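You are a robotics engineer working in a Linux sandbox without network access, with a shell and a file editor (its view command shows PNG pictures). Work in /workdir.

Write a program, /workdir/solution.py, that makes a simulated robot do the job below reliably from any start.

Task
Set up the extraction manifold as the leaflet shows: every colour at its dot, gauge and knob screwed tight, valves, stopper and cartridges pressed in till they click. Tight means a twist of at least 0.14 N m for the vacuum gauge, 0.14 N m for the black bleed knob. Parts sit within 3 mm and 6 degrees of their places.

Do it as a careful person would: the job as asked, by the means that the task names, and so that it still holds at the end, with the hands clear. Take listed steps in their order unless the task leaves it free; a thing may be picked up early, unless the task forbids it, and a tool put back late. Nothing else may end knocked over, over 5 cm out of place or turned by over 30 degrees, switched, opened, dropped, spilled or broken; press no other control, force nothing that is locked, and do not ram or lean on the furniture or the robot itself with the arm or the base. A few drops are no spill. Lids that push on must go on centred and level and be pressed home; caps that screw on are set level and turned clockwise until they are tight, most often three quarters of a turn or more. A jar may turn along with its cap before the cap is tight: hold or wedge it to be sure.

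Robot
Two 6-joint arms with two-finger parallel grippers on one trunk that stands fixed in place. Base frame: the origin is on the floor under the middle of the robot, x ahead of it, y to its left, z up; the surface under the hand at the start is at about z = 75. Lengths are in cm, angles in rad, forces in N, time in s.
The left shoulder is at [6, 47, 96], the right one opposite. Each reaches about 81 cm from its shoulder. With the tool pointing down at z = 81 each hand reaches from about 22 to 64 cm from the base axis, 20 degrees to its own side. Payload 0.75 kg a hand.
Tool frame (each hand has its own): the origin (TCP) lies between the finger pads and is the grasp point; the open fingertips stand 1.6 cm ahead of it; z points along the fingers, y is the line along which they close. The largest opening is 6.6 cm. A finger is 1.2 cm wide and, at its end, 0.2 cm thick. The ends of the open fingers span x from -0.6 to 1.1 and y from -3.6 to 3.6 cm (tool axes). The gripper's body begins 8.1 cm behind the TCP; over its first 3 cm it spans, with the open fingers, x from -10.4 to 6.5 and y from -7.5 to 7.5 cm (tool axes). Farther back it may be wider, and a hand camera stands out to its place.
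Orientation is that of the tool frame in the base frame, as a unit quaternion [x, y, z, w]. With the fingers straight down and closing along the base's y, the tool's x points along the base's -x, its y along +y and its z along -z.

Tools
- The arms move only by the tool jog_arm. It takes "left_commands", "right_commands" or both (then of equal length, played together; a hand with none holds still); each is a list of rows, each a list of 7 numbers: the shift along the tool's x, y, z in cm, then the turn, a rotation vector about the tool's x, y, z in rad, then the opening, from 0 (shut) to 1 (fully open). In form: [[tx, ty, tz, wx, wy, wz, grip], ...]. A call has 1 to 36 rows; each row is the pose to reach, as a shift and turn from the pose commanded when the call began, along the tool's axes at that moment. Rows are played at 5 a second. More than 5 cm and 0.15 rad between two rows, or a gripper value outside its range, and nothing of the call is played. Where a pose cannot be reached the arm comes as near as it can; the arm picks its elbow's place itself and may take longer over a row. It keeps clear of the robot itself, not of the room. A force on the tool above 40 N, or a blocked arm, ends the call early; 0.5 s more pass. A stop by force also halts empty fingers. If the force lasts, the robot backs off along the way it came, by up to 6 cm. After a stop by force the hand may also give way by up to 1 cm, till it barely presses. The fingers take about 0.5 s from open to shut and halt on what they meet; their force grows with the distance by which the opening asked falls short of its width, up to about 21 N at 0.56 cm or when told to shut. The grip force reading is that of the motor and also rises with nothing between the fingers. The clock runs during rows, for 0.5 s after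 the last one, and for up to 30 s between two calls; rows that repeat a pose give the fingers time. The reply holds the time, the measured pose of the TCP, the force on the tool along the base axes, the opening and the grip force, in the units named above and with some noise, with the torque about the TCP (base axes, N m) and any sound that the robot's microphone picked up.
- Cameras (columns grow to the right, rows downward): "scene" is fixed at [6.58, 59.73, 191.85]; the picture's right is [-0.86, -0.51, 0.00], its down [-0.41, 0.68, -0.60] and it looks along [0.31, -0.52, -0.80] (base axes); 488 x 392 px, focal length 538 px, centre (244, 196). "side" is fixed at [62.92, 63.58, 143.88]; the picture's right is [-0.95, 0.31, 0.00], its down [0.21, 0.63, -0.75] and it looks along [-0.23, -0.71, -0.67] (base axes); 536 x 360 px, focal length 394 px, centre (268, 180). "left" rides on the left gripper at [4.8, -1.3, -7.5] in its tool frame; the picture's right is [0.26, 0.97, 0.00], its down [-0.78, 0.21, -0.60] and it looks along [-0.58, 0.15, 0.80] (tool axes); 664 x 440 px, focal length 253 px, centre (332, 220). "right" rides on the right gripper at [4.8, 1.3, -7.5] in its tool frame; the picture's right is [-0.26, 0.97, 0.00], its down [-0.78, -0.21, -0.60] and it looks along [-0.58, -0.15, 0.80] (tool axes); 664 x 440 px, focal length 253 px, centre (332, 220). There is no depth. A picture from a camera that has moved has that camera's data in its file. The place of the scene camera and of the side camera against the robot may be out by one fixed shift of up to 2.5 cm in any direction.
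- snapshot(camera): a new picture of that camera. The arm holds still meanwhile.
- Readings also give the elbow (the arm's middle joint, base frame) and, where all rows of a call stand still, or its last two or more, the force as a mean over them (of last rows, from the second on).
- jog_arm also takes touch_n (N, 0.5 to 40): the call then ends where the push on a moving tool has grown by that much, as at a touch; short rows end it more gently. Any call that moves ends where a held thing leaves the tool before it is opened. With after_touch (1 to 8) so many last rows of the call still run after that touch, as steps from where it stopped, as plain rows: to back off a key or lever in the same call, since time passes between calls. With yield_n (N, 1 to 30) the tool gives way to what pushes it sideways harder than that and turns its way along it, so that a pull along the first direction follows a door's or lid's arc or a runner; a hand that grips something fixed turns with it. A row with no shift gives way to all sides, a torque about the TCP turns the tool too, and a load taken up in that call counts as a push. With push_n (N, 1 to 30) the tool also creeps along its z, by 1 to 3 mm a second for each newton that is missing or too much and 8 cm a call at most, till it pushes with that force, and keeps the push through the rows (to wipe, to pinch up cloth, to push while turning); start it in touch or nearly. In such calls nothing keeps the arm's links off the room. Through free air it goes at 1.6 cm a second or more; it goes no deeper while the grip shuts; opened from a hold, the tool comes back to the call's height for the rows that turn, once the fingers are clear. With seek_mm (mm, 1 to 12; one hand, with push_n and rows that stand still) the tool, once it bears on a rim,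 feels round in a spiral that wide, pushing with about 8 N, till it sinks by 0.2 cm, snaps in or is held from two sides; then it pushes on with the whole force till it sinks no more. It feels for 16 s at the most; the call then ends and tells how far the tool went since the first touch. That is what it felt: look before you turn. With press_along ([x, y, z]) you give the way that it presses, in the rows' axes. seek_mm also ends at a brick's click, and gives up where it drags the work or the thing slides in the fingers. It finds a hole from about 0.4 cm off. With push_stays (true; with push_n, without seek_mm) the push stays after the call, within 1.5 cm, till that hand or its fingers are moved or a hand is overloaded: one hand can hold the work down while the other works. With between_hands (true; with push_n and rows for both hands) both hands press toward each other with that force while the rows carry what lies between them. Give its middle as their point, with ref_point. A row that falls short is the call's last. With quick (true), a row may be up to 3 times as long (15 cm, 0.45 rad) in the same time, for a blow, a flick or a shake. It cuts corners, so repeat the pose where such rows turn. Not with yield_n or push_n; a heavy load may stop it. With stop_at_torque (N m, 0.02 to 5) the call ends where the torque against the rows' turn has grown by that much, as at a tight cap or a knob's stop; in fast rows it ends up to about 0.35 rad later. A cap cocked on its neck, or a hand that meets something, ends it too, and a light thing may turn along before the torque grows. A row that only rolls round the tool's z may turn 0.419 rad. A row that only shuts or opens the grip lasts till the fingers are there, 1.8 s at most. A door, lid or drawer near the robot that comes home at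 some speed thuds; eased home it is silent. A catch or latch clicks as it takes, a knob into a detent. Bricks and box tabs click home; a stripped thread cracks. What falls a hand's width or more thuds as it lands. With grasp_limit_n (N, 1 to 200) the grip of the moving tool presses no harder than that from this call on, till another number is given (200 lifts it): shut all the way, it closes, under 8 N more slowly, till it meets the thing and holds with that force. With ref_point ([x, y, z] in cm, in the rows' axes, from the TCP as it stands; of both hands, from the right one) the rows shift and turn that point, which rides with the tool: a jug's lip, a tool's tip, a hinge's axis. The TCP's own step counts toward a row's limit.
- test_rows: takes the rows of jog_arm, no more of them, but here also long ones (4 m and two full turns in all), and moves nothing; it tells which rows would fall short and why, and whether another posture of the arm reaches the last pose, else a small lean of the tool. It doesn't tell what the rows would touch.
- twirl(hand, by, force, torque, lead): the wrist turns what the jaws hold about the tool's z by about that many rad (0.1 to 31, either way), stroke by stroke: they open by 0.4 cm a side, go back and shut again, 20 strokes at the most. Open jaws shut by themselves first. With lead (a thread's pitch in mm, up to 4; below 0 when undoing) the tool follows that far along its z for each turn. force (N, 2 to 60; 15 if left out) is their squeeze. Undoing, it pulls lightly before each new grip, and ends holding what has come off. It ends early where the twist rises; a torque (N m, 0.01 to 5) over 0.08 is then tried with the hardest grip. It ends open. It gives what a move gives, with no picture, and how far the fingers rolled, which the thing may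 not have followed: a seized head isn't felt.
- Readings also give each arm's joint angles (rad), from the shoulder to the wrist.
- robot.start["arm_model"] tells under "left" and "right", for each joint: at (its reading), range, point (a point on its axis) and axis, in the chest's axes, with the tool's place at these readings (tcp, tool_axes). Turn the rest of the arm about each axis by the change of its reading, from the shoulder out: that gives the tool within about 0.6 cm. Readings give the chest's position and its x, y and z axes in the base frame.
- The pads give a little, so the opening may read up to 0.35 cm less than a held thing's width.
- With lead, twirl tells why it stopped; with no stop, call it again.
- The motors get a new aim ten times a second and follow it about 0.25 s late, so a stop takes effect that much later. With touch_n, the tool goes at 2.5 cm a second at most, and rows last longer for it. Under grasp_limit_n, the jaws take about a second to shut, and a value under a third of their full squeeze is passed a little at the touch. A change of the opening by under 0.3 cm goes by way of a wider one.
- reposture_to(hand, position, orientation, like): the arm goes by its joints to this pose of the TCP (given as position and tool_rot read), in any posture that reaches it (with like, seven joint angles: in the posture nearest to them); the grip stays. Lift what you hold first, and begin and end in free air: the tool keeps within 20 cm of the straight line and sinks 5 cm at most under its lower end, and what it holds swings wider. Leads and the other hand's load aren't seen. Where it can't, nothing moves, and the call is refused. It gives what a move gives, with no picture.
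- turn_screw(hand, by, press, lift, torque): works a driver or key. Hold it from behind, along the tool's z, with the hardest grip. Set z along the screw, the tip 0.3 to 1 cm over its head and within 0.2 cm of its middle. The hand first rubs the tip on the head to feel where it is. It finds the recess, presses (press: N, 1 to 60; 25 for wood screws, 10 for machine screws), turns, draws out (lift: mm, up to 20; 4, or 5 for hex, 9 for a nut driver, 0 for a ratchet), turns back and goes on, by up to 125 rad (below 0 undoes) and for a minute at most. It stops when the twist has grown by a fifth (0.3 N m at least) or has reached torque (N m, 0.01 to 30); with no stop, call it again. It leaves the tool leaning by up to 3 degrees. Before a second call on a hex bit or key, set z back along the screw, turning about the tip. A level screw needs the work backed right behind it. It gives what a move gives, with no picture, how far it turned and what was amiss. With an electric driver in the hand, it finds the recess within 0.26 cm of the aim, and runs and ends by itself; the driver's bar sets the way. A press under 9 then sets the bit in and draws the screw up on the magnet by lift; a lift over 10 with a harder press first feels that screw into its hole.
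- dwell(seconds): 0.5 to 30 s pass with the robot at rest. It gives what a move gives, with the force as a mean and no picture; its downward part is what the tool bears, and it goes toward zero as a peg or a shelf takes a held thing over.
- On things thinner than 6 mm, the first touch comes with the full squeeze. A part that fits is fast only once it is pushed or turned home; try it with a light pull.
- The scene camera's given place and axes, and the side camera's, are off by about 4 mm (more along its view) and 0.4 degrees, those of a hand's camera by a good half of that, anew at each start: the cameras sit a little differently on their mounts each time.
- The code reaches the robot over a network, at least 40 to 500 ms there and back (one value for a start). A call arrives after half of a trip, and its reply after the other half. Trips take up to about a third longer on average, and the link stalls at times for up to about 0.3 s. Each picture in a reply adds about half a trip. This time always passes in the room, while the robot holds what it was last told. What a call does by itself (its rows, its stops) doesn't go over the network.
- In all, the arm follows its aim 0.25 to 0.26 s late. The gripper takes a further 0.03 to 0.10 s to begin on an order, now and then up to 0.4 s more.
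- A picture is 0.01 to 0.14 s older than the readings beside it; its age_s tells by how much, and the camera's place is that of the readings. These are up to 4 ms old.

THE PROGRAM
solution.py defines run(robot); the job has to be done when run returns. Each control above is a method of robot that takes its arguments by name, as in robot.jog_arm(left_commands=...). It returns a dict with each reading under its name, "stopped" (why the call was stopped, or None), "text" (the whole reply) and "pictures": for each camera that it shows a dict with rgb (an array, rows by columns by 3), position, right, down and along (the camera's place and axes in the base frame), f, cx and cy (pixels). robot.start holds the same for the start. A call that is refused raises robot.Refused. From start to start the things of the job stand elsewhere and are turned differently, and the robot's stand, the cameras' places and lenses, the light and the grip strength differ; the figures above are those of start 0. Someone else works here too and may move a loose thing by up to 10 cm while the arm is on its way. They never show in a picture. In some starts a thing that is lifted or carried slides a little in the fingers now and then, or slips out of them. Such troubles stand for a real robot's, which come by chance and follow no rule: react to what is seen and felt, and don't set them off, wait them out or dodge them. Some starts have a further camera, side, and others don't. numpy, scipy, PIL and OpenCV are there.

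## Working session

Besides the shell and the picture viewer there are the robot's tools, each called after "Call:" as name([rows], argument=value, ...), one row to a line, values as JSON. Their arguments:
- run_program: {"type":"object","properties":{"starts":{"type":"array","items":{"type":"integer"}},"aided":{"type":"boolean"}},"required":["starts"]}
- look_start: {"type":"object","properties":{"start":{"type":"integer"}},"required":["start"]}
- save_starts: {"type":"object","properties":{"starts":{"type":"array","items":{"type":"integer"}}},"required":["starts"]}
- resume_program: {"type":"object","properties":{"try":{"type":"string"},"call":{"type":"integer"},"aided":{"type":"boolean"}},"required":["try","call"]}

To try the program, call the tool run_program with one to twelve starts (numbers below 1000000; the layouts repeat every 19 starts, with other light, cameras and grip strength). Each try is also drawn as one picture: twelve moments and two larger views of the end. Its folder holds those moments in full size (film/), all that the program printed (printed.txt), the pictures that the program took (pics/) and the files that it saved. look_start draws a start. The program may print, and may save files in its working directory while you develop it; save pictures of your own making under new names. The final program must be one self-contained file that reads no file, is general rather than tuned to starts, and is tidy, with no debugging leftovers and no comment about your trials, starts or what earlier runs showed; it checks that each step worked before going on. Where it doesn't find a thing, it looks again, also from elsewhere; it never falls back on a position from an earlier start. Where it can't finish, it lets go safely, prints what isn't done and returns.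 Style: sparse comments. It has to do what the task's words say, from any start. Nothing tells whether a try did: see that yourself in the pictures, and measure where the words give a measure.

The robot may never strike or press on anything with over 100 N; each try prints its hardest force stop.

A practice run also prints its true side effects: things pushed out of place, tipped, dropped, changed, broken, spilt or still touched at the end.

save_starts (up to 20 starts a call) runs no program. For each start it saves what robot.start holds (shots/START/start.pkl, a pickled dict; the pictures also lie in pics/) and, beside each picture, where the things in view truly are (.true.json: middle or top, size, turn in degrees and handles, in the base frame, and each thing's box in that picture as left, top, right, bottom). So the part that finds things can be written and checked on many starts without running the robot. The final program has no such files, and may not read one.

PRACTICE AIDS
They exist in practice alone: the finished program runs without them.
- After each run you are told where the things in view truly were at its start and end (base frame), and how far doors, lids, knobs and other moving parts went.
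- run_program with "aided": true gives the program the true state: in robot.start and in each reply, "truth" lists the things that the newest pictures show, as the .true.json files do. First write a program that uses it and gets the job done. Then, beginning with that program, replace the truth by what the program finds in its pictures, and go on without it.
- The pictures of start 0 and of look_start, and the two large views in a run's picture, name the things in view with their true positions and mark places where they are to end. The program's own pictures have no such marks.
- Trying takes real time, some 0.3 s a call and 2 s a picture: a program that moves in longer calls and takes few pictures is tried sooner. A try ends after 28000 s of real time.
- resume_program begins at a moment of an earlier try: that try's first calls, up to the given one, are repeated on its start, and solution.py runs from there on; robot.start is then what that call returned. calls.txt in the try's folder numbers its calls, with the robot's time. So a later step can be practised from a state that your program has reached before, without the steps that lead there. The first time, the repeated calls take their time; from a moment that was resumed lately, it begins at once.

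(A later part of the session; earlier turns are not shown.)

```bash
cd /workdir; ls; wc -l dev/*.py; cat dev/p1_motion.py
```

```text
dev
pics
runs
shots
solution.py
start0
tmp
   12 dev/a1.py
   16 dev/a2.py
   16 dev/a3.py
   60 dev/ba.py
   45 dev/base0.py
    8 dev/crop.py
   23 dev/dbg.py
   29 dev/e1.py
   33 dev/e2.py
   23 dev/e3.py
   34 dev/e4.py
   45 dev/kin.py
   52 dev/models0.py
   15 dev/mos.py
  263 dev/p1_motion.py
  280 dev/p2_vision.py
   21 dev/vlib.py
  975 total
"""Sets up the extraction manifold: knob and gauge, rack, tubes, lid, valves and stopper, cartridges."""
import cv2
import numpy as np
from scipy.optimize import least_squares
from scipy.spatial.transform import Rotation

UP = np.array([0., 0., 1.])
UPPER, BEND, FORE, HAND = np.hypot(30, 5.955), np.arctan2(5.955, 30), 30., 20.
ROLL_LIMIT = 2.95
FULL_OPEN = 6.6


class Trouble(Exception):
    pass


# ---------------------------------------------------------------- geometry

def unit(v):
    return v / np.linalg.norm(v, axis=-1, keepdims=True)


def wrap(a):
    return (a + np.pi) % (2 * np.pi) - np.pi


def spin(w):
    return Rotation.from_rotvec(w).as_matrix()


def unspin(R):
    return Rotation.from_matrix(R).as_rotvec()


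def rot_y(a):
    c, s = np.cos(a), np.sin(a)
    return np.array([[c, 0, s], [0, 1, 0], [-s, 0, c]])


def rot_z(a):
    c, s = np.cos(a), np.sin(a)
    return np.array([[c, -s, 0], [s, c, 0], [0, 0, 1]])


def frame(p=(0, 0, 0), R=np.eye(3)):
    T = np.eye(4)
    T[:3, :3], T[:3, 3] = R, p
    return T


def inv(T):
    return frame(-T[:3, :3].T @ T[:3, 3], T[:3, :3].T)


def at(T, p):
    return np.asarray(p, float) @ T[:3, :3].T + T[:3, 3]


def shifted(T, d):
    return frame(T[:3, 3] + d, T[:3, :3])


def heading(v):
    return np.arctan2(v[1], v[0])


def flat(a):
    return np.array([np.cos(a), np.sin(a), 0.])


def tool(p, facing, lean=0.):
    """Tool pose with level jaws; the fingers lean from straight down toward the heading `facing`."""
    return frame(p, rot_z(facing) @ rot_y(-lean) @ np.diag([-1., 1., -1.]))


def blend(A, B, t):
    return frame(A[:3, 3] + t * (B[:3, 3] - A[:3, 3]), A[:3, :3] @ spin(t * unspin(A[:3, :3].T @ B[:3, :3])))


# ---------------------------------------------------------------- arms

class Arm:
    """Moves one arm by its readings and leads each joint's command across its friction band."""

    def __init__(self, link, name):
        self.link, self.name = link, name
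        start = link.robot.start
        model = start["arm_model"][name]
        self.shoulder = np.round(start["chest position"], 1) + model["point"][1]
        self.sense = np.sign(model["axis"][0][2])
        self.signs = np.array([self.sense, 1, 1, self.sense, 1, self.sense])
        self.grip = 1.
        self.trim = np.zeros((2, 6))
        self.way = np.zeros(6)
        self.forget()

    def read(self, key):
        return self.link.now[f"{self.name}_{key}"]

    @property
    def joints(self):
        return np.delete(self.read("joint angles"), 2) * self.signs

    @property
    def pose(self):
        by_joints = self.forward(self.joints)
        by_pose = frame(self.read("position"), Rotation.from_quat(self.read("tool_rot")).as_matrix())
        return frame(self.read("position"), blend(by_joints, by_pose, 0.5)[:3, :3])

    def forward(self, q):
        R = rot_z(q[0]) @ rot_y(q[1])
        p = self.shoulder + R @ [UPPER * np.sin(BEND), 0, UPPER * np.cos(BEND)]
        R = R @ rot_y(q[2])
        p = p + R[:, 2] * FORE
        R = R @ rot_z(q[3]) @ rot_y(q[4]) @ rot_z(q[5])
        return frame(p + R[:, 2] * HAND, R)

    def inverse(self, T, roll=0., least_bend=0.42):
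        w = T[:3, 3] - T[:3, 2] * HAND - self.shoulder
        d = np.linalg.norm(w)
        bend = (d * d - UPPER ** 2 - FORE ** 2) / (2 * UPPER * FORE)
        if not -0.9 < bend < np.cos(least_bend - BEND):
            return None
        q0, q2 = heading(w), np.arccos(bend) + BEND
        q1 = np.arctan2(np.hypot(w[0], w[1]), w[2]) - np.arccos((UPPER ** 2 + d * d - FORE ** 2) / (2 * UPPER * d)) - BEND
        M = (rot_z(q0) @ rot_y(q1 + q2)).T @ T[:3, :3]
        q5 = roll + wrap(np.arctan2(M[2, 1], -M[2, 0]) - roll)
        return np.array([q0, q1, q2, np.arctan2(M[1, 2], M[0, 2]), np.arccos(np.clip(M[2, 2], -1, 1)), q5])

    def reaches(self, T, least_bend=0.55):
        q = self.inverse(T, 0., least_bend)
        return q is not None and abs(q[3]) < 1.2 and 0.25 < q[4] < 2.1 and abs(q[5]) < ROLL_LIMIT - 0.1

    def bearing(self, p):
        return heading(np.asarray(p)[:2] - self.shoulder[:2])

    def band(self, q):
        """Joint minus command when the joint has last moved up (row 0) or down (row 1)."""
        out = UPPER * np.sin(q[1] + BEND) + FORE * np.sin(q[1] + q[2])
        return 1e-3 * np.array([[-3, 3, -3, -3, -5, -6], [3, out, 16, 3, 6, 6]]) + self.trim

    def forget(self):
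        """After a call that the robot steered itself, the command is known only roughly."""
        self.command = self.joints - self.band(self.joints).mean(0)
        self.lost = np.ones(6, bool)

    def track(self, poses, step=3., turn=0.12):
        """Joint values along straight lines from here through the poses."""
        here, q, out = self.pose, self.joints, []
        for T in poses:
            span = max(np.linalg.norm(T[:3, 3] - here[:3, 3]) / step,
                       np.linalg.norm(unspin(here[:3, :3].T @ T[:3, :3])) / turn)
            n = max(1, int(np.ceil(span - 1e-6)))
            for k in range(1, n + 1):
                q = self.inverse(blend(here, T, k / n), q[5], 0.3)
                if q is None or abs(q[5]) > ROLL_LIMIT + 0.05:
                    raise Trouble(f"the {self.name} arm cannot reach {np.round(T[:3, 3], 1)}")
                out.append(q)
            here = T
        return out

    def lead(self, path):
        """Commands that make the joints follow the path."""
        q = self.inverse(self.pose, self.joints[5], BEND)
        q = self.joints if q is None else q
        lag, way, anchor, out = q - self.command, self.way.copy(), q.copy(), []
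        for target in path:
            moved = np.abs(target - anchor) > [6e-4, 2.5e-3, 1.5e-3, 1e-3, 1e-3, 4e-3]
            way = np.where(moved, np.sign(target - anchor), way)
            low, high = self.band(target)
            short = np.abs(target - q) < 0.02
            edge = np.where(way > 0, np.where(short, np.minimum(lag, low), low),
                            np.where(short, np.maximum(lag, high), high))
            lag = np.where(moved, edge, lag)
            anchor = np.where(moved, target, anchor)
            out.append(anchor - lag)
        return out, way

    def rows(self, commands):
        back, last, out = inv(self.forward(self.command)), np.eye(4), []
        for q in commands:
            D = back @ self.forward(q)
            span = max(np.linalg.norm(D[:3, 3] - last[:3, 3]) / 4.9,
                       np.linalg.norm(unspin(last[:3, :3].T @ D[:3, :3])) / 0.145)
            n = max(1, int(np.ceil(span)))
            for k in range(1, n + 1):
                M = blend(last, D, k / n)
                out.append([*M[:3, 3].tolist(), *unspin(M[:3, :3]).tolist(), self.grip])
            last = D
        return out

    def follow(self, path, **options):
        """Plays a joint path. Returns why it was stopped, or None."""
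        while path:
            n, before = min(len(path), 30), self.joints
            while True:
                commands, way = self.lead(path[:n])
                rows = self.rows(commands)
                if len(rows) <= 36 and abs(path[n - 1][5] - before[5]) < 2.6:
                    break
                n -= 1
            stopped = self.link.call("jog_arm", **{f"{self.name}_commands": rows}, **options)["stopped"]
            if stopped:
                self.forget()
                return stopped
            self.command, self.way = commands[-1], way
            self.learn(np.vstack([before, *path[:n]]))
            path = path[n:]
        return None

    def learn(self, path):
        q = self.joints
        tail = path[-1] - path[max(0, len(path) - 5)]
        slid = (tail * self.way > 0.03) & (np.abs(q - path[-1]) < 0.07)
        side = (self.way < 0).astype(int)
        miss = q - self.command - self.band(q)[side, np.arange(6)]
        self.command = self.command + miss * (slid & self.lost)
        self.trim[side, np.arange(6)] += 0.3 * np.clip(miss, -0.01, 0.01) * (slid & ~self.lost)
        self.lost &= ~slid

    def move(self, *poses, step=3., **options):
        return self.follow(self.track(poses, step), **options)

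    def settle(self, T, side=0.05, height=0.25, tries=6, point=(0, 0, 0)):
        """Goes to T and corrects until a point of the tool is that near to its place."""
        for k in range(tries):
            miss = at(T, point) - at(self.pose, point)
            if np.hypot(*miss[:2]) < side and abs(miss[2]) < height and \
                    np.linalg.norm(unspin(self.pose[:3, :3].T @ T[:3, :3])) < 0.025:
                return True
            self.move(T)
        return False

    def jaws(self, width, **options):
        self.grip = float(np.clip(width / FULL_OPEN, 0, 1))
        self.link.call("jog_arm", **{f"{self.name}_commands": [[0] * 6 + [self.grip]]}, **options)
        return self.read("opening")

    def steered(self, name, **options):
        reply = self.link.call(name, **options)
        self.forget()
        return reply

    def reposture(self, T):
        q = self.inverse(T)
        self.link.call("reposture_to", hand=self.name, position=T[:3, 3].tolist(),
                       orientation=Rotation.from_matrix(T[:3, :3]).as_quat().tolist(),
                       like=np.insert(q * self.signs, 2, 0.).tolist())
        self.command, self.lost = q, np.zeros(6, bool)


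class Link:
    """The robot and its newest readings."""

    def __init__(self, robot):
        self.robot, self.now = robot, robot.start

    def call(self, name, **options):
        self.now = getattr(self.robot, name)(**options)
        return self.now

    def picture(self, camera):
        return self.robot.snapshot(camera=camera)["pictures"][camera]
```

```bash
cd /workdir; cat dev/p2_vision.py; cat dev/models0.py
```

```text
# ---------------------------------------------------------------- solid models

class Solid:
    """A box (half sizes) or an upright cylinder (radius, radius, half height) in its own frame."""

    def __init__(self, round_, T, half, colour, weight=1., opaque=True):
        self.round, self.T, self.half = round_, T, np.array(half, float)
        self.colour, self.weight, self.opaque = np.array(colour, float), weight, opaque

    def moved(self, T):
        return Solid(self.round, T @ self.T, self.half, self.colour, self.weight, self.opaque)

    def edges(self, eye, f):
        """Points and tangents along its edges and outline, some four pixels apart."""
        e, (a, b, c) = at(inv(self.T), eye), self.half
        gap = 4 * max(np.linalg.norm(e), 5.) / f
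        points, tangents = [], []

        def line(p, axis, half):
            n = int(np.clip(2 * half / gap, 1, 36))
            t = np.eye(3)[axis]
            points.append(p + np.outer((np.arange(n) + 0.5) / n * 2 - 1, t) * half)
            tangents.append(np.tile(t, (n, 1)))

        if self.round:
            n = int(np.clip(2 * np.pi * a / gap, 10, 40))
            ring = np.arange(n) * 2 * np.pi / n
            out = np.c_[np.cos(ring), np.sin(ring), np.zeros(n)]
            for s in (1, -1) if c > 0.02 else (1,):
                seen = (s * e[2] > c) | (out @ e > a)
                points.append((out * a + [0, 0, s * c])[seen])
                tangents.append(np.cross(UP, out)[seen])
            if c > 0.1 and np.hypot(*e[:2]) > a * 1.05:
                for s in (1, -1):
                    line(a * flat(heading(e) + s * np.arccos(a / np.hypot(*e[:2]))), 2, c)
        else:
            for axis in range(3):
                i, j = (axis + 1) % 3, (axis + 2) % 3
                for si in (1, -1):
                    for sj in (1, -1):
                        if si * e[i] > self.half[i] or sj * e[j] > self.half[j]:
                            p = np.zeros(3)
                            p[i], p[j] = si * self.half[i], sj * self.half[j]
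                            line(p, axis, self.half[axis])
        if not points:
            return np.zeros((0, 3)), np.zeros((0, 3))
        return at(self.T, np.vstack(points)), np.vstack(tangents) @ self.T[:3, :3].T

    def hit(self, eye, rays):
        """Distance along each ray to the solid (inf for a miss) and how far the face there looks up."""
        e, d = at(inv(self.T), eye), rays @ self.T[:3, :3]
        d = np.where(np.abs(d) < 1e-9, 1e-9, d)
        near = -e / d - self.half / np.abs(d)
        far = -e / d + self.half / np.abs(d)
        if self.round:
            a, b = (d[:, :2] ** 2).sum(1), d[:, :2] @ e[:2]
            square = b * b - a * (e[:2] @ e[:2] - self.half[0] ** 2)
            root = np.sqrt(np.maximum(square, 0))
            near[:, 0] = near[:, 1] = np.where(square > 0, (-b - root) / a, np.inf)
            far[:, 0] = far[:, 1] = (-b + root) / a
        t, face = near.max(1), near.argmax(1)
        return np.where((t < far.min(1)) & (t > 0), t, np.inf), np.abs(self.T[2, face])


def box(x, y, z, colour, weight=1., opaque=True):
    x, y, z = (np.array((-v, v) if np.isscalar(v) else v, float) for v in (x, y, z))
    return Solid(False, frame([x.mean(), y.mean(), z.mean()]), np.abs(np.diff([x, y, z])[:, 0]) / 2,
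                 colour, weight, opaque)


def drum(x, y, z, radius, colour, weight=1., opaque=True):
    return Solid(True, frame([x, y, np.mean(z)]), [radius, radius, (z[1] - z[0]) / 2], colour, weight, opaque)


def spot(x, y, z, radius, colour, weight=1.):
    return drum(x, y, (z - 0.01, z + 0.01), radius, colour, weight)


def rod(a, b, radius, colour, weight=1.):
    a, b = np.array(a, float), np.array(b, float)
    z = unit(b - a)
    return Solid(True, frame((a + b) / 2, np.c_[np.cross(UP, z), UP, z]),
                 [radius, radius, np.linalg.norm(b - a) / 2], colour, weight)


def placed(solids, T, weight=1.):
    out = [s.moved(T) for s in solids]
    for s in out:
        s.weight *= weight
    return out


def trace(solids, eye, rays):
    """Distance, index and expected colour of what each ray meets."""
    depth, which = np.full(len(rays), np.inf), np.full(len(rays), -1)
    colour = np.tile(np.array(BENCH, float), (len(rays), 1))
    clear = []
    for k, s in enumerate(solids):
        to = s.T[:3, 3] - eye
        maybe = np.flatnonzero(to @ to - (rays @ to) ** 2 < s.half @ s.half)
        if not len(maybe):
            continue
        t, up = s.hit(eye, rays[maybe])
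        if not s.opaque:
            clear.append((s, maybe, t))
            continue
        front = t < depth[maybe]
        i = maybe[front]
        depth[i], which[i], colour[i] = t[front], k, np.outer(0.78 + 0.22 * up[front], s.colour)
    for s, maybe, t in clear:
        colour[maybe[t < depth[maybe]]] *= s.colour
    return depth, which, colour


# ---------------------------------------------------------------- pictures

class Shot:
    """A picture with its colours scaled to the bench, its camera, and the pixels that fingers leave free."""

    def __init__(self, picture):
        rgb = np.asarray(picture["rgb"], np.float32)
        self.f, self.centre = picture["f"], np.array([picture["cx"], picture["cy"]]) - 0.5
        u, _, vt = np.linalg.svd(np.c_[picture["right"], picture["down"], picture["along"]])
        self.T = frame(picture["position"], u @ vt)
        coarse = cv2.resize(rgb, None, fx=0.125, fy=0.125, interpolation=cv2.INTER_AREA).reshape(-1, 3)
        light = coarse.mean(1)
        pale = (light >= np.percentile(light, 55)) & (np.ptp(coarse, axis=1) < 0.35 * light)
        white = np.median(coarse[pale] if pale.sum() > 20 else coarse, axis=0)
        self.rgb = cv2.GaussianBlur(rgb / white * np.array(BENCH, np.float32), (0, 0), 0.7)
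        self.free = np.ones(rgb.shape[:2], np.uint8)

    def pixels(self, C, points):
        p = at(inv(C), points)
        return p[..., :2] / np.maximum(p[..., 2:], 0.5) * self.f + self.centre

    def rays(self, C, uv):
        uv = np.atleast_2d(uv)
        return unit(np.c_[(uv - self.centre) / self.f, np.ones(len(uv))]) @ C[:3, :3].T

    def on_level(self, C, uv, z):
        d = self.rays(C, uv)
        return C[:3, 3] + d * ((z - C[2, 3]) / np.minimum(d[:, 2], -1e-3))[:, None]

    def sees(self, uv, margin=3):
        h, w = self.free.shape
        u, v = np.round(uv).astype(int).T
        inside = (u >= margin) & (v >= margin) & (u < w - margin) & (v < h - margin)
        return inside & (self.free[np.clip(v, 0, h - 1), np.clip(u, 0, w - 1)] > 0)

    def sample(self, uv, image=None):
        uv = np.asarray(uv, np.float32)
        flat_uv = uv.reshape(-1, 2)
        n = len(flat_uv)
        grid = np.resize(flat_uv, (-(-max(n, 1) // 512), 512, 2))
        image = self.rgb if image is None else image
        out = cv2.remap(image, grid, None, cv2.INTER_LINEAR, borderMode=cv2.BORDER_REPLICATE)
        return out.reshape(-1, *image.shape[2:])[:n].reshape(*uv.shape[:-1], *image.shape[2:])


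class Outline:
    """The edges of solids that a camera at C should see, with the colour step expected across each."""

    def __init__(self, shot, C, solids, least=0.12):
        eye, parts = C[:3, 3], []
        for k, s in enumerate(solids):
            if s.weight > 0:
                p, t = s.edges(eye, shot.f)
                parts.append(np.c_[p, t, np.full(len(p), k), np.arange(len(p))])
        rows = np.vstack(parts)
        rows = rows[((rows[:, :3] - eye) @ C[:3, 2] > 2) & shot.sees(shot.pixels(C, rows[:, :3]))]
        points, owner = rows[:, :3], rows[:, 6].astype(int)
        uv = shot.pixels(C, points)
        along = shot.pixels(C, points + 0.01 * rows[:, 3:6]) - uv
        normal = unit(along[:, ::-1] * [1, -1] + 1e-12)
        reach = np.linalg.norm(points - eye, axis=1)
        offsets = np.array([-1.8, -0.35, 0.35, 1.8])
        depth, which, colour = trace(solids, eye, shot.rays(C, (uv + offsets[:, None, None] * normal).reshape(-1, 2)))
        depth, which, colour = depth.reshape(4, -1), which.reshape(4, -1), colour.reshape(4, -1, 3)
        step = colour[2] - colour[1]
        size = np.linalg.norm(step, axis=1)
        clean = np.linalg.norm(colour[0] - colour[1], axis=1) + np.linalg.norm(colour[3] - colour[2], axis=1)
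        clear = np.array([not s.opaque for s in solids])[owner]
        keep = (size > least) & (clean < 0.5 * size) & (depth[1:3].min(0) > reach - 0.12 - 0.004 * reach) & \
            ((which[1:3] == owner).any(0) | clear)
        self.points, self.normal, self.owner, self.index = points[keep], normal[keep], owner[keep], rows[keep, 7]
        self.step, self.size = unit(step[keep]), size[keep]
        self.weight = np.array([s.weight for s in solids])[self.owner] * np.minimum(1, self.size / 0.4)

    def measure(self, shot, uv, window):
        """Offset along each normal to the matching edge in the picture, and how clear that edge is."""
        s = np.arange(-window - 1, window + 1.01, 0.5)
        line = uv[:, None] + s[:, None] * self.normal[:, None]
        side = self.normal[:, None, ::-1] * [1, -1]
        profile = (shot.sample(line) + shot.sample(line + side) + shot.sample(line - side)) / 3
        rise = profile[:, 2:] - profile[:, :-2]
        s = s[1:-1]
        slope = (rise * self.step[:, None]).sum(2)
        match = slope * np.clip(slope / (np.linalg.norm(rise, axis=2) + 1e-6), 0, 1) ** 2 / self.size[:, None]
        peak = (slope[:, 1:-1] >= slope[:, :-2]) & (slope[:, 1:-1] > slope[:, 2:])
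        merit = np.minimum(match[:, 1:-1], 0.22) * peak * np.exp(-0.5 * (s[1:-1] / (0.8 * window)) ** 2)
        k, i = merit.argmax(1) + 1, np.arange(len(uv))
        a, b, c = slope[i, k - 1], slope[i, k], slope[i, k + 1]
        offset = s[k] + 0.25 * np.clip((a - c) / np.minimum(a - 2 * b + c, -1e-6), -1, 1)
        found = uv + offset[:, None] * self.normal
        clarity = np.clip((match[i, k] - 0.03) / 0.1, 0, 1) * (merit.max(1) > 0) * shot.sees(found)
        return offset, clarity

    def best_shift(self, shot, uv, span, turns=(0.,)):
        """The shift and turn in the picture at which the outline fits best, as new pixel places."""
        pick = np.argsort(-self.weight * (0.5 + np.arange(len(uv)) * 0.618 % 1))[:260]
        stride = 2 if span > 10 else 1
        soft = cv2.GaussianBlur(shot.rgb, (0, 0), 0.6 * stride)
        grid = np.arange(-span, span + 1, stride)
        shifts = np.stack(np.meshgrid(grid, grid), -1).reshape(-1, 2)
        middle, best = uv.mean(0), (-np.inf, uv)
        for turn in turns:
            R = rot_z(turn)[:2, :2]
            turned = (uv - middle) @ R.T + middle
            spots, across = turned[pick] + shifts[:, None], stride * 0.5 * self.normal[pick] + 0.6 * self.normal[pick]
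            rise = shot.sample(spots + across, soft) - shot.sample(spots - across, soft)
            slope = (rise * self.step[pick]).sum(2)
            match = slope * (slope / (np.linalg.norm(rise, axis=2) + 1e-6)) ** 2 / self.size[pick]
            score = np.clip(match, -0.1, 0.3) @ self.weight[pick]
            score = score * (1 - 0.15 * (shifts ** 2).sum(1) / span ** 2)
            if score.max() > best[0]:
                best = (score.max(), turned + shifts[score.argmax()])
        return best[1]


def nudged(T, x, pivot):
    """T shifted by x[:3] and turned by x[3:] about the pivot, all along base axes."""
    R = spin(x[3:])
    return frame(pivot + x[:3] + R @ (T[:3, 3] - pivot), R @ T[:3, :3])


class Fit:
    """Moves a body, within the given spreads, until its edges lie on those of the picture."""

    def __init__(self, shot, C, body, T, spread, pivot=None, span=0, others=(), axes=np.eye(3)):
        pivot = T[:3, 3] if pivot is None else pivot
        spread, x = np.maximum(spread, 1e-5), np.zeros(6)
        self.T, self.share, self.count, self.error = T, 0., 0., np.inf

        def pose(x):
            return nudged(T, np.r_[axes @ x[:3], axes @ x[3:]], pivot)

        def slopes(x, local):
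            uv = shot.pixels(C, at(pose(x), local))
            return uv, np.stack([shot.pixels(C, at(pose(x + 1e-4 * e), local)) - uv for e in np.eye(6)], -1) / 1e-4

        for window in ([0] if span else []) + [5, 3, 2, 1.5]:
            self.outline = line = Outline(shot, C, placed(body, pose(x)) + placed(others, np.eye(4), 0.))
            if len(line.points) < 12:
                return
            local = at(inv(pose(x)), line.points)
            uv, J = slopes(x, local)
            if not window:
                wide = min(0.1, 2 * np.linalg.norm(spread[3:]) / 3 ** 0.5)
                n = int(wide * np.linalg.norm(uv - uv.mean(0), axis=1).std() * 2 / 4)
                goal = line.best_shift(shot, uv, span, np.linspace(-wide, wide, 2 * n + 1) if n else (0.,))
                J = J.reshape(-1, 6) * np.sqrt(6. / len(uv))
                x = np.linalg.solve(J.T @ J + np.diag(spread ** -2.), J.T @ (goal - uv).ravel() * np.sqrt(6. / len(uv)))
                continue
            offset, clarity = line.measure(shot, uv, window)
            J = (J * line.normal[:, :, None]).sum(1)
            dx, left = np.zeros(6), offset
            for scale in (window, window / 2, max(window / 4, 0.5), max(window / 5, 0.45)):
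                w = line.weight * clarity / (1 + (left / scale) ** 2) ** 2 / 0.9 ** 2
                self.information = J.T @ (J * w[:, None])
                dx = np.linalg.solve(self.information + np.diag(spread ** -2.), J.T @ (w * offset) - x / spread ** 2)
                left = offset - J @ dx
            x = x + dx
        self.good = (np.abs(left) < 0.9) * clarity
        self.T, self.x, self.left = pose(x), x, left
        self.doubt = np.sqrt(np.diag(np.linalg.inv(self.information + np.diag(spread ** -2.))))
        self.count = float(self.good @ line.weight)
        self.share = self.count / line.weight.sum()
        self.error = float(np.sqrt((self.good * left ** 2).sum() / max(self.good.sum(), 1)))
BENCH=(0.72,0.72,0.70)
WHITE,STEEL,BRASS,SLATE,DARK=(0.76,0.75,0.76),(0.58,0.58,0.6),(0.62,0.45,0.15),(0.21,0.23,0.27),(0.14,0.14,0.14)
HUES={"red":(0.62,0.15,0.14),"yellow":(0.72,0.58,0.16),"green":(0.17,0.45,0.22),"blue":(0.15,0.28,0.6),"purple":(0.4,0.19,0.53),"black":DARK}
P=dict(pitch=3.0,
 l_x=11.6,l_y=5.2,l_z0=0.8,l_z1=1.4,l_bx=9.3,l_by=1.5,l_bz=2.6,l_pr=0.58,l_pz=3.5,l_hr=0.25,l_hz=3.3,l_dy=-3.3,l_dr=0.75,
 r_x=10.5,r_y=4.1,r_z=0.4,r_tx=10.2,r_ty=2.1,r_tz=6.0,r_th=0.4,r_hr=0.87,r_dy=-1.45,r_dr=0.48,r_ez=8.6,r_ex=9.9,r_mz=3.0,r_hy=0.0,
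 v_r=0.8,v_z0=0.95+1.0,v_z1=3.2,v_nr=0.55,v_top=4.0,v_hr=0.22,v_hz=3.85,vh_y=1.2,vh_z=1.6,vh_x=11.0,vh_fx=12.5,vh_fz=0.3,s_r=0.62,s_z0=1.8,s_z1=3.2,
 c_r=0.7,c_z0=4.2,c_z1=6.1,c_fr=1.03,c_top=7.15,c_ft=0.15,c_hr=0.58,ch_y=1.3,ch_z=3.2,ch_x=9.3,ch_fx=10.8,
 t_r=0.79,t_z0=6.2,t_z1=8.2,t_top=9.2,th_y=1.4,th_z=3.2,th_x=9.3,th_fx=10.8,
 g_r=2.0,g_z0=1.7,g_z1=3.9,g_dr=1.85,k_r=1.3,k_z0=1.6,k_z1=3.1,gs_x0=-9.,gs_x1=2.,gs_y=1.8,gs_z=0.3,k_x=-6.,k_y=0.,gs_yc=0.,
 b_x=11.3,b_y=4.9,b_z0=0.3,b_z1=11.,f_x=10.2,f_y=3.8,f_r=0.65,f_z=0.3,p_g=16.6,p_k=15.6,p_h=0.9,p_z=7.,p_hz=0.9,s_rr=0.4,s_top=9.2,p_r=0.42,d_z=2.0,d_r=0.5,barb=3.2,c_off=0.5)
def slots(P): return (np.arange(6)-2.5)*P['pitch']
def m_lid(P):
    S=[box(P['l_x'],P['l_y'],(P['l_z0'],P['l_z1']),WHITE,0.5),box(P['l_bx'],P['l_by'],(P['l_z1'],P['l_bz']),WHITE,0.5)]
    for x,c in zip(slots(P),HUES.values()):
        S+=[spot(x,P['l_dy'],P['l_z1'],P['l_dr'],c),drum(x,0,(P['l_bz'],P['l_pz']),P['l_pr'],STEEL),spot(x,0,P['l_pz'],P['l_hr'],DARK)]
    return S
def m_rack(P):
    S=[box(P['r_x'],P['r_y'],(0,P['r_z']),WHITE,0.5),box(P['r_ex'],P['r_ty'],(P['r_tz']-P['r_th'],P['r_tz']),WHITE,0.5),box(P['r_ex'],P['r_ty'],(P['r_mz']-P['r_th'],P['r_mz']),WHITE,0.5)]
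    S+=[box((s*P['r_ex'],s*P['r_tx']),P['r_ty'],(P['r_z'],P['r_ez']),WHITE,0.5) for s in (1,-1)]
    for x,c in zip(slots(P),HUES.values()):
        S+=[spot(x,P['r_dy'],P['r_tz'],P['r_dr'],c),spot(x,P['r_hy'],P['r_tz'],P['r_hr'],(0.45,0.44,0.44))]
    return S
def m_valves(P):
    S=[box(P['vh_x'],P['vh_y'],(P['vh_fz'],P['vh_z']),SLATE),box(P['vh_fx'],P['vh_y'],(0,P['vh_fz']),SLATE)]
    for k,c in enumerate(['green','red','black','purple','yellow','blue']):
        x=(k-2.5)*3.8
        if c=='black': S+=[drum(x,0,(P['s_z0'],P['s_z1']),P['s_r'],DARK)]
        else: S+=[drum(x,0,(P['v_z0'],P['v_z1']),P['v_r'],HUES[c]),drum(x,0,(P['v_z1'],P['v_top']),P['v_nr'],WHITE),spot(x,0,P['v_top'],P['v_hr'],(0.3,0.3,0.3),0.3)]
    return S
def m_carts(P):
    S=[box(P['ch_x'],P['ch_y'],(P['vh_fz'],P['ch_z']),SLATE),box(P['ch_fx'],P['ch_y'],(0,P['vh_fz']),SLATE)]
    for k,c in enumerate(['purple','green','yellow','blue','red']):
        x=(k-2)*3.8
        S+=[drum(x,0,(P['ch_z'],P['c_z0']),P['c_r'],(.66,.66,.66)),drum(x,0,(P['c_z0'],P['c_z1']),P['c_r'],HUES[c]),drum(x,0,(P['c_z1'],P['c_top']-P['c_ft']),P['c_r'],(.66,.66,.66)),drum(x,0,(P['c_top']-P['c_ft'],P['c_top']),P['c_fr'],(.7,.7,.7)),spot(x,0,P['c_top'],P['c_hr'],(0.35,0.35,0.35))]
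    return S
def m_tubes(P):
    S=[box(P['th_x'],P['th_y'],(P['vh_fz'],P['th_z']),SLATE),box(P['th_fx'],P['th_y'],(0,P['vh_fz']),SLATE)]
    for k,c in enumerate(['yellow','blue','purple','red','green']):
        S+=[drum((k-2)*3.8,0,(P['t_z0'],P['t_z1']),P['t_r'],np.array(HUES[c])*0.85)]
    return S
def m_stand(P):
    return [box((P['gs_x0'],P['gs_x1']),(P['gs_yc']-P['gs_y'],P['gs_yc']+P['gs_y']),(0,P['gs_z']),SLATE),drum(0,0,(P['g_z0'],P['g_z1']),P['g_r'],(.5,.5,.5)),spot(0,0,P['g_z1'],P['g_dr'],(.85,.85,.87)),drum(P['k_x'],P['k_y'],(P['k_z0'],P['k_z1']),P['k_r'],(.15,.15,.15))]
def m_chamber(P):
    S=[box(P['b_x'],P['b_y'],(P['b_z0'],P['b_z1']),(0.78,0.86,0.84),0.6,False)]
    S+=[drum(a*P['f_x'],b*P['f_y'],(0,P['f_z']),P['f_r'],(.33,.33,.33)) for a in (1,-1) for b in (1,-1)]
    h=P['p_h']; z=P['p_z']
    for s,x in ((1,P['p_g']),(-1,-P['p_k'])):
        S+=[box((x-h,x+h),h,(z-P['p_hz'],z+P['p_hz']),BRASS),drum(x,0,(z+P['p_hz'],P['s_top']),P['s_rr'],BRASS),rod([s*(P['b_x']+0.5),0,z],[x-s*h,0,z],P['p_r'],BRASS),rod([s*P['b_x'],0,z],[s*(P['b_x']+0.5),0,z],0.8,BRASS,0)]
    S+=[rod([-P['p_k'],h,z],[-P['p_k'],P['barb'],z],0.38,BRASS,0.3)]
    S+=[rod([x,-P['b_y']-0.01,P['d_z']],[x,-P['b_y']+0.01,P['d_z']],P['d_r'],np.array(c)*0.6+0.18) for x,c in zip(slots(P),HUES.values())]
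    return S
```

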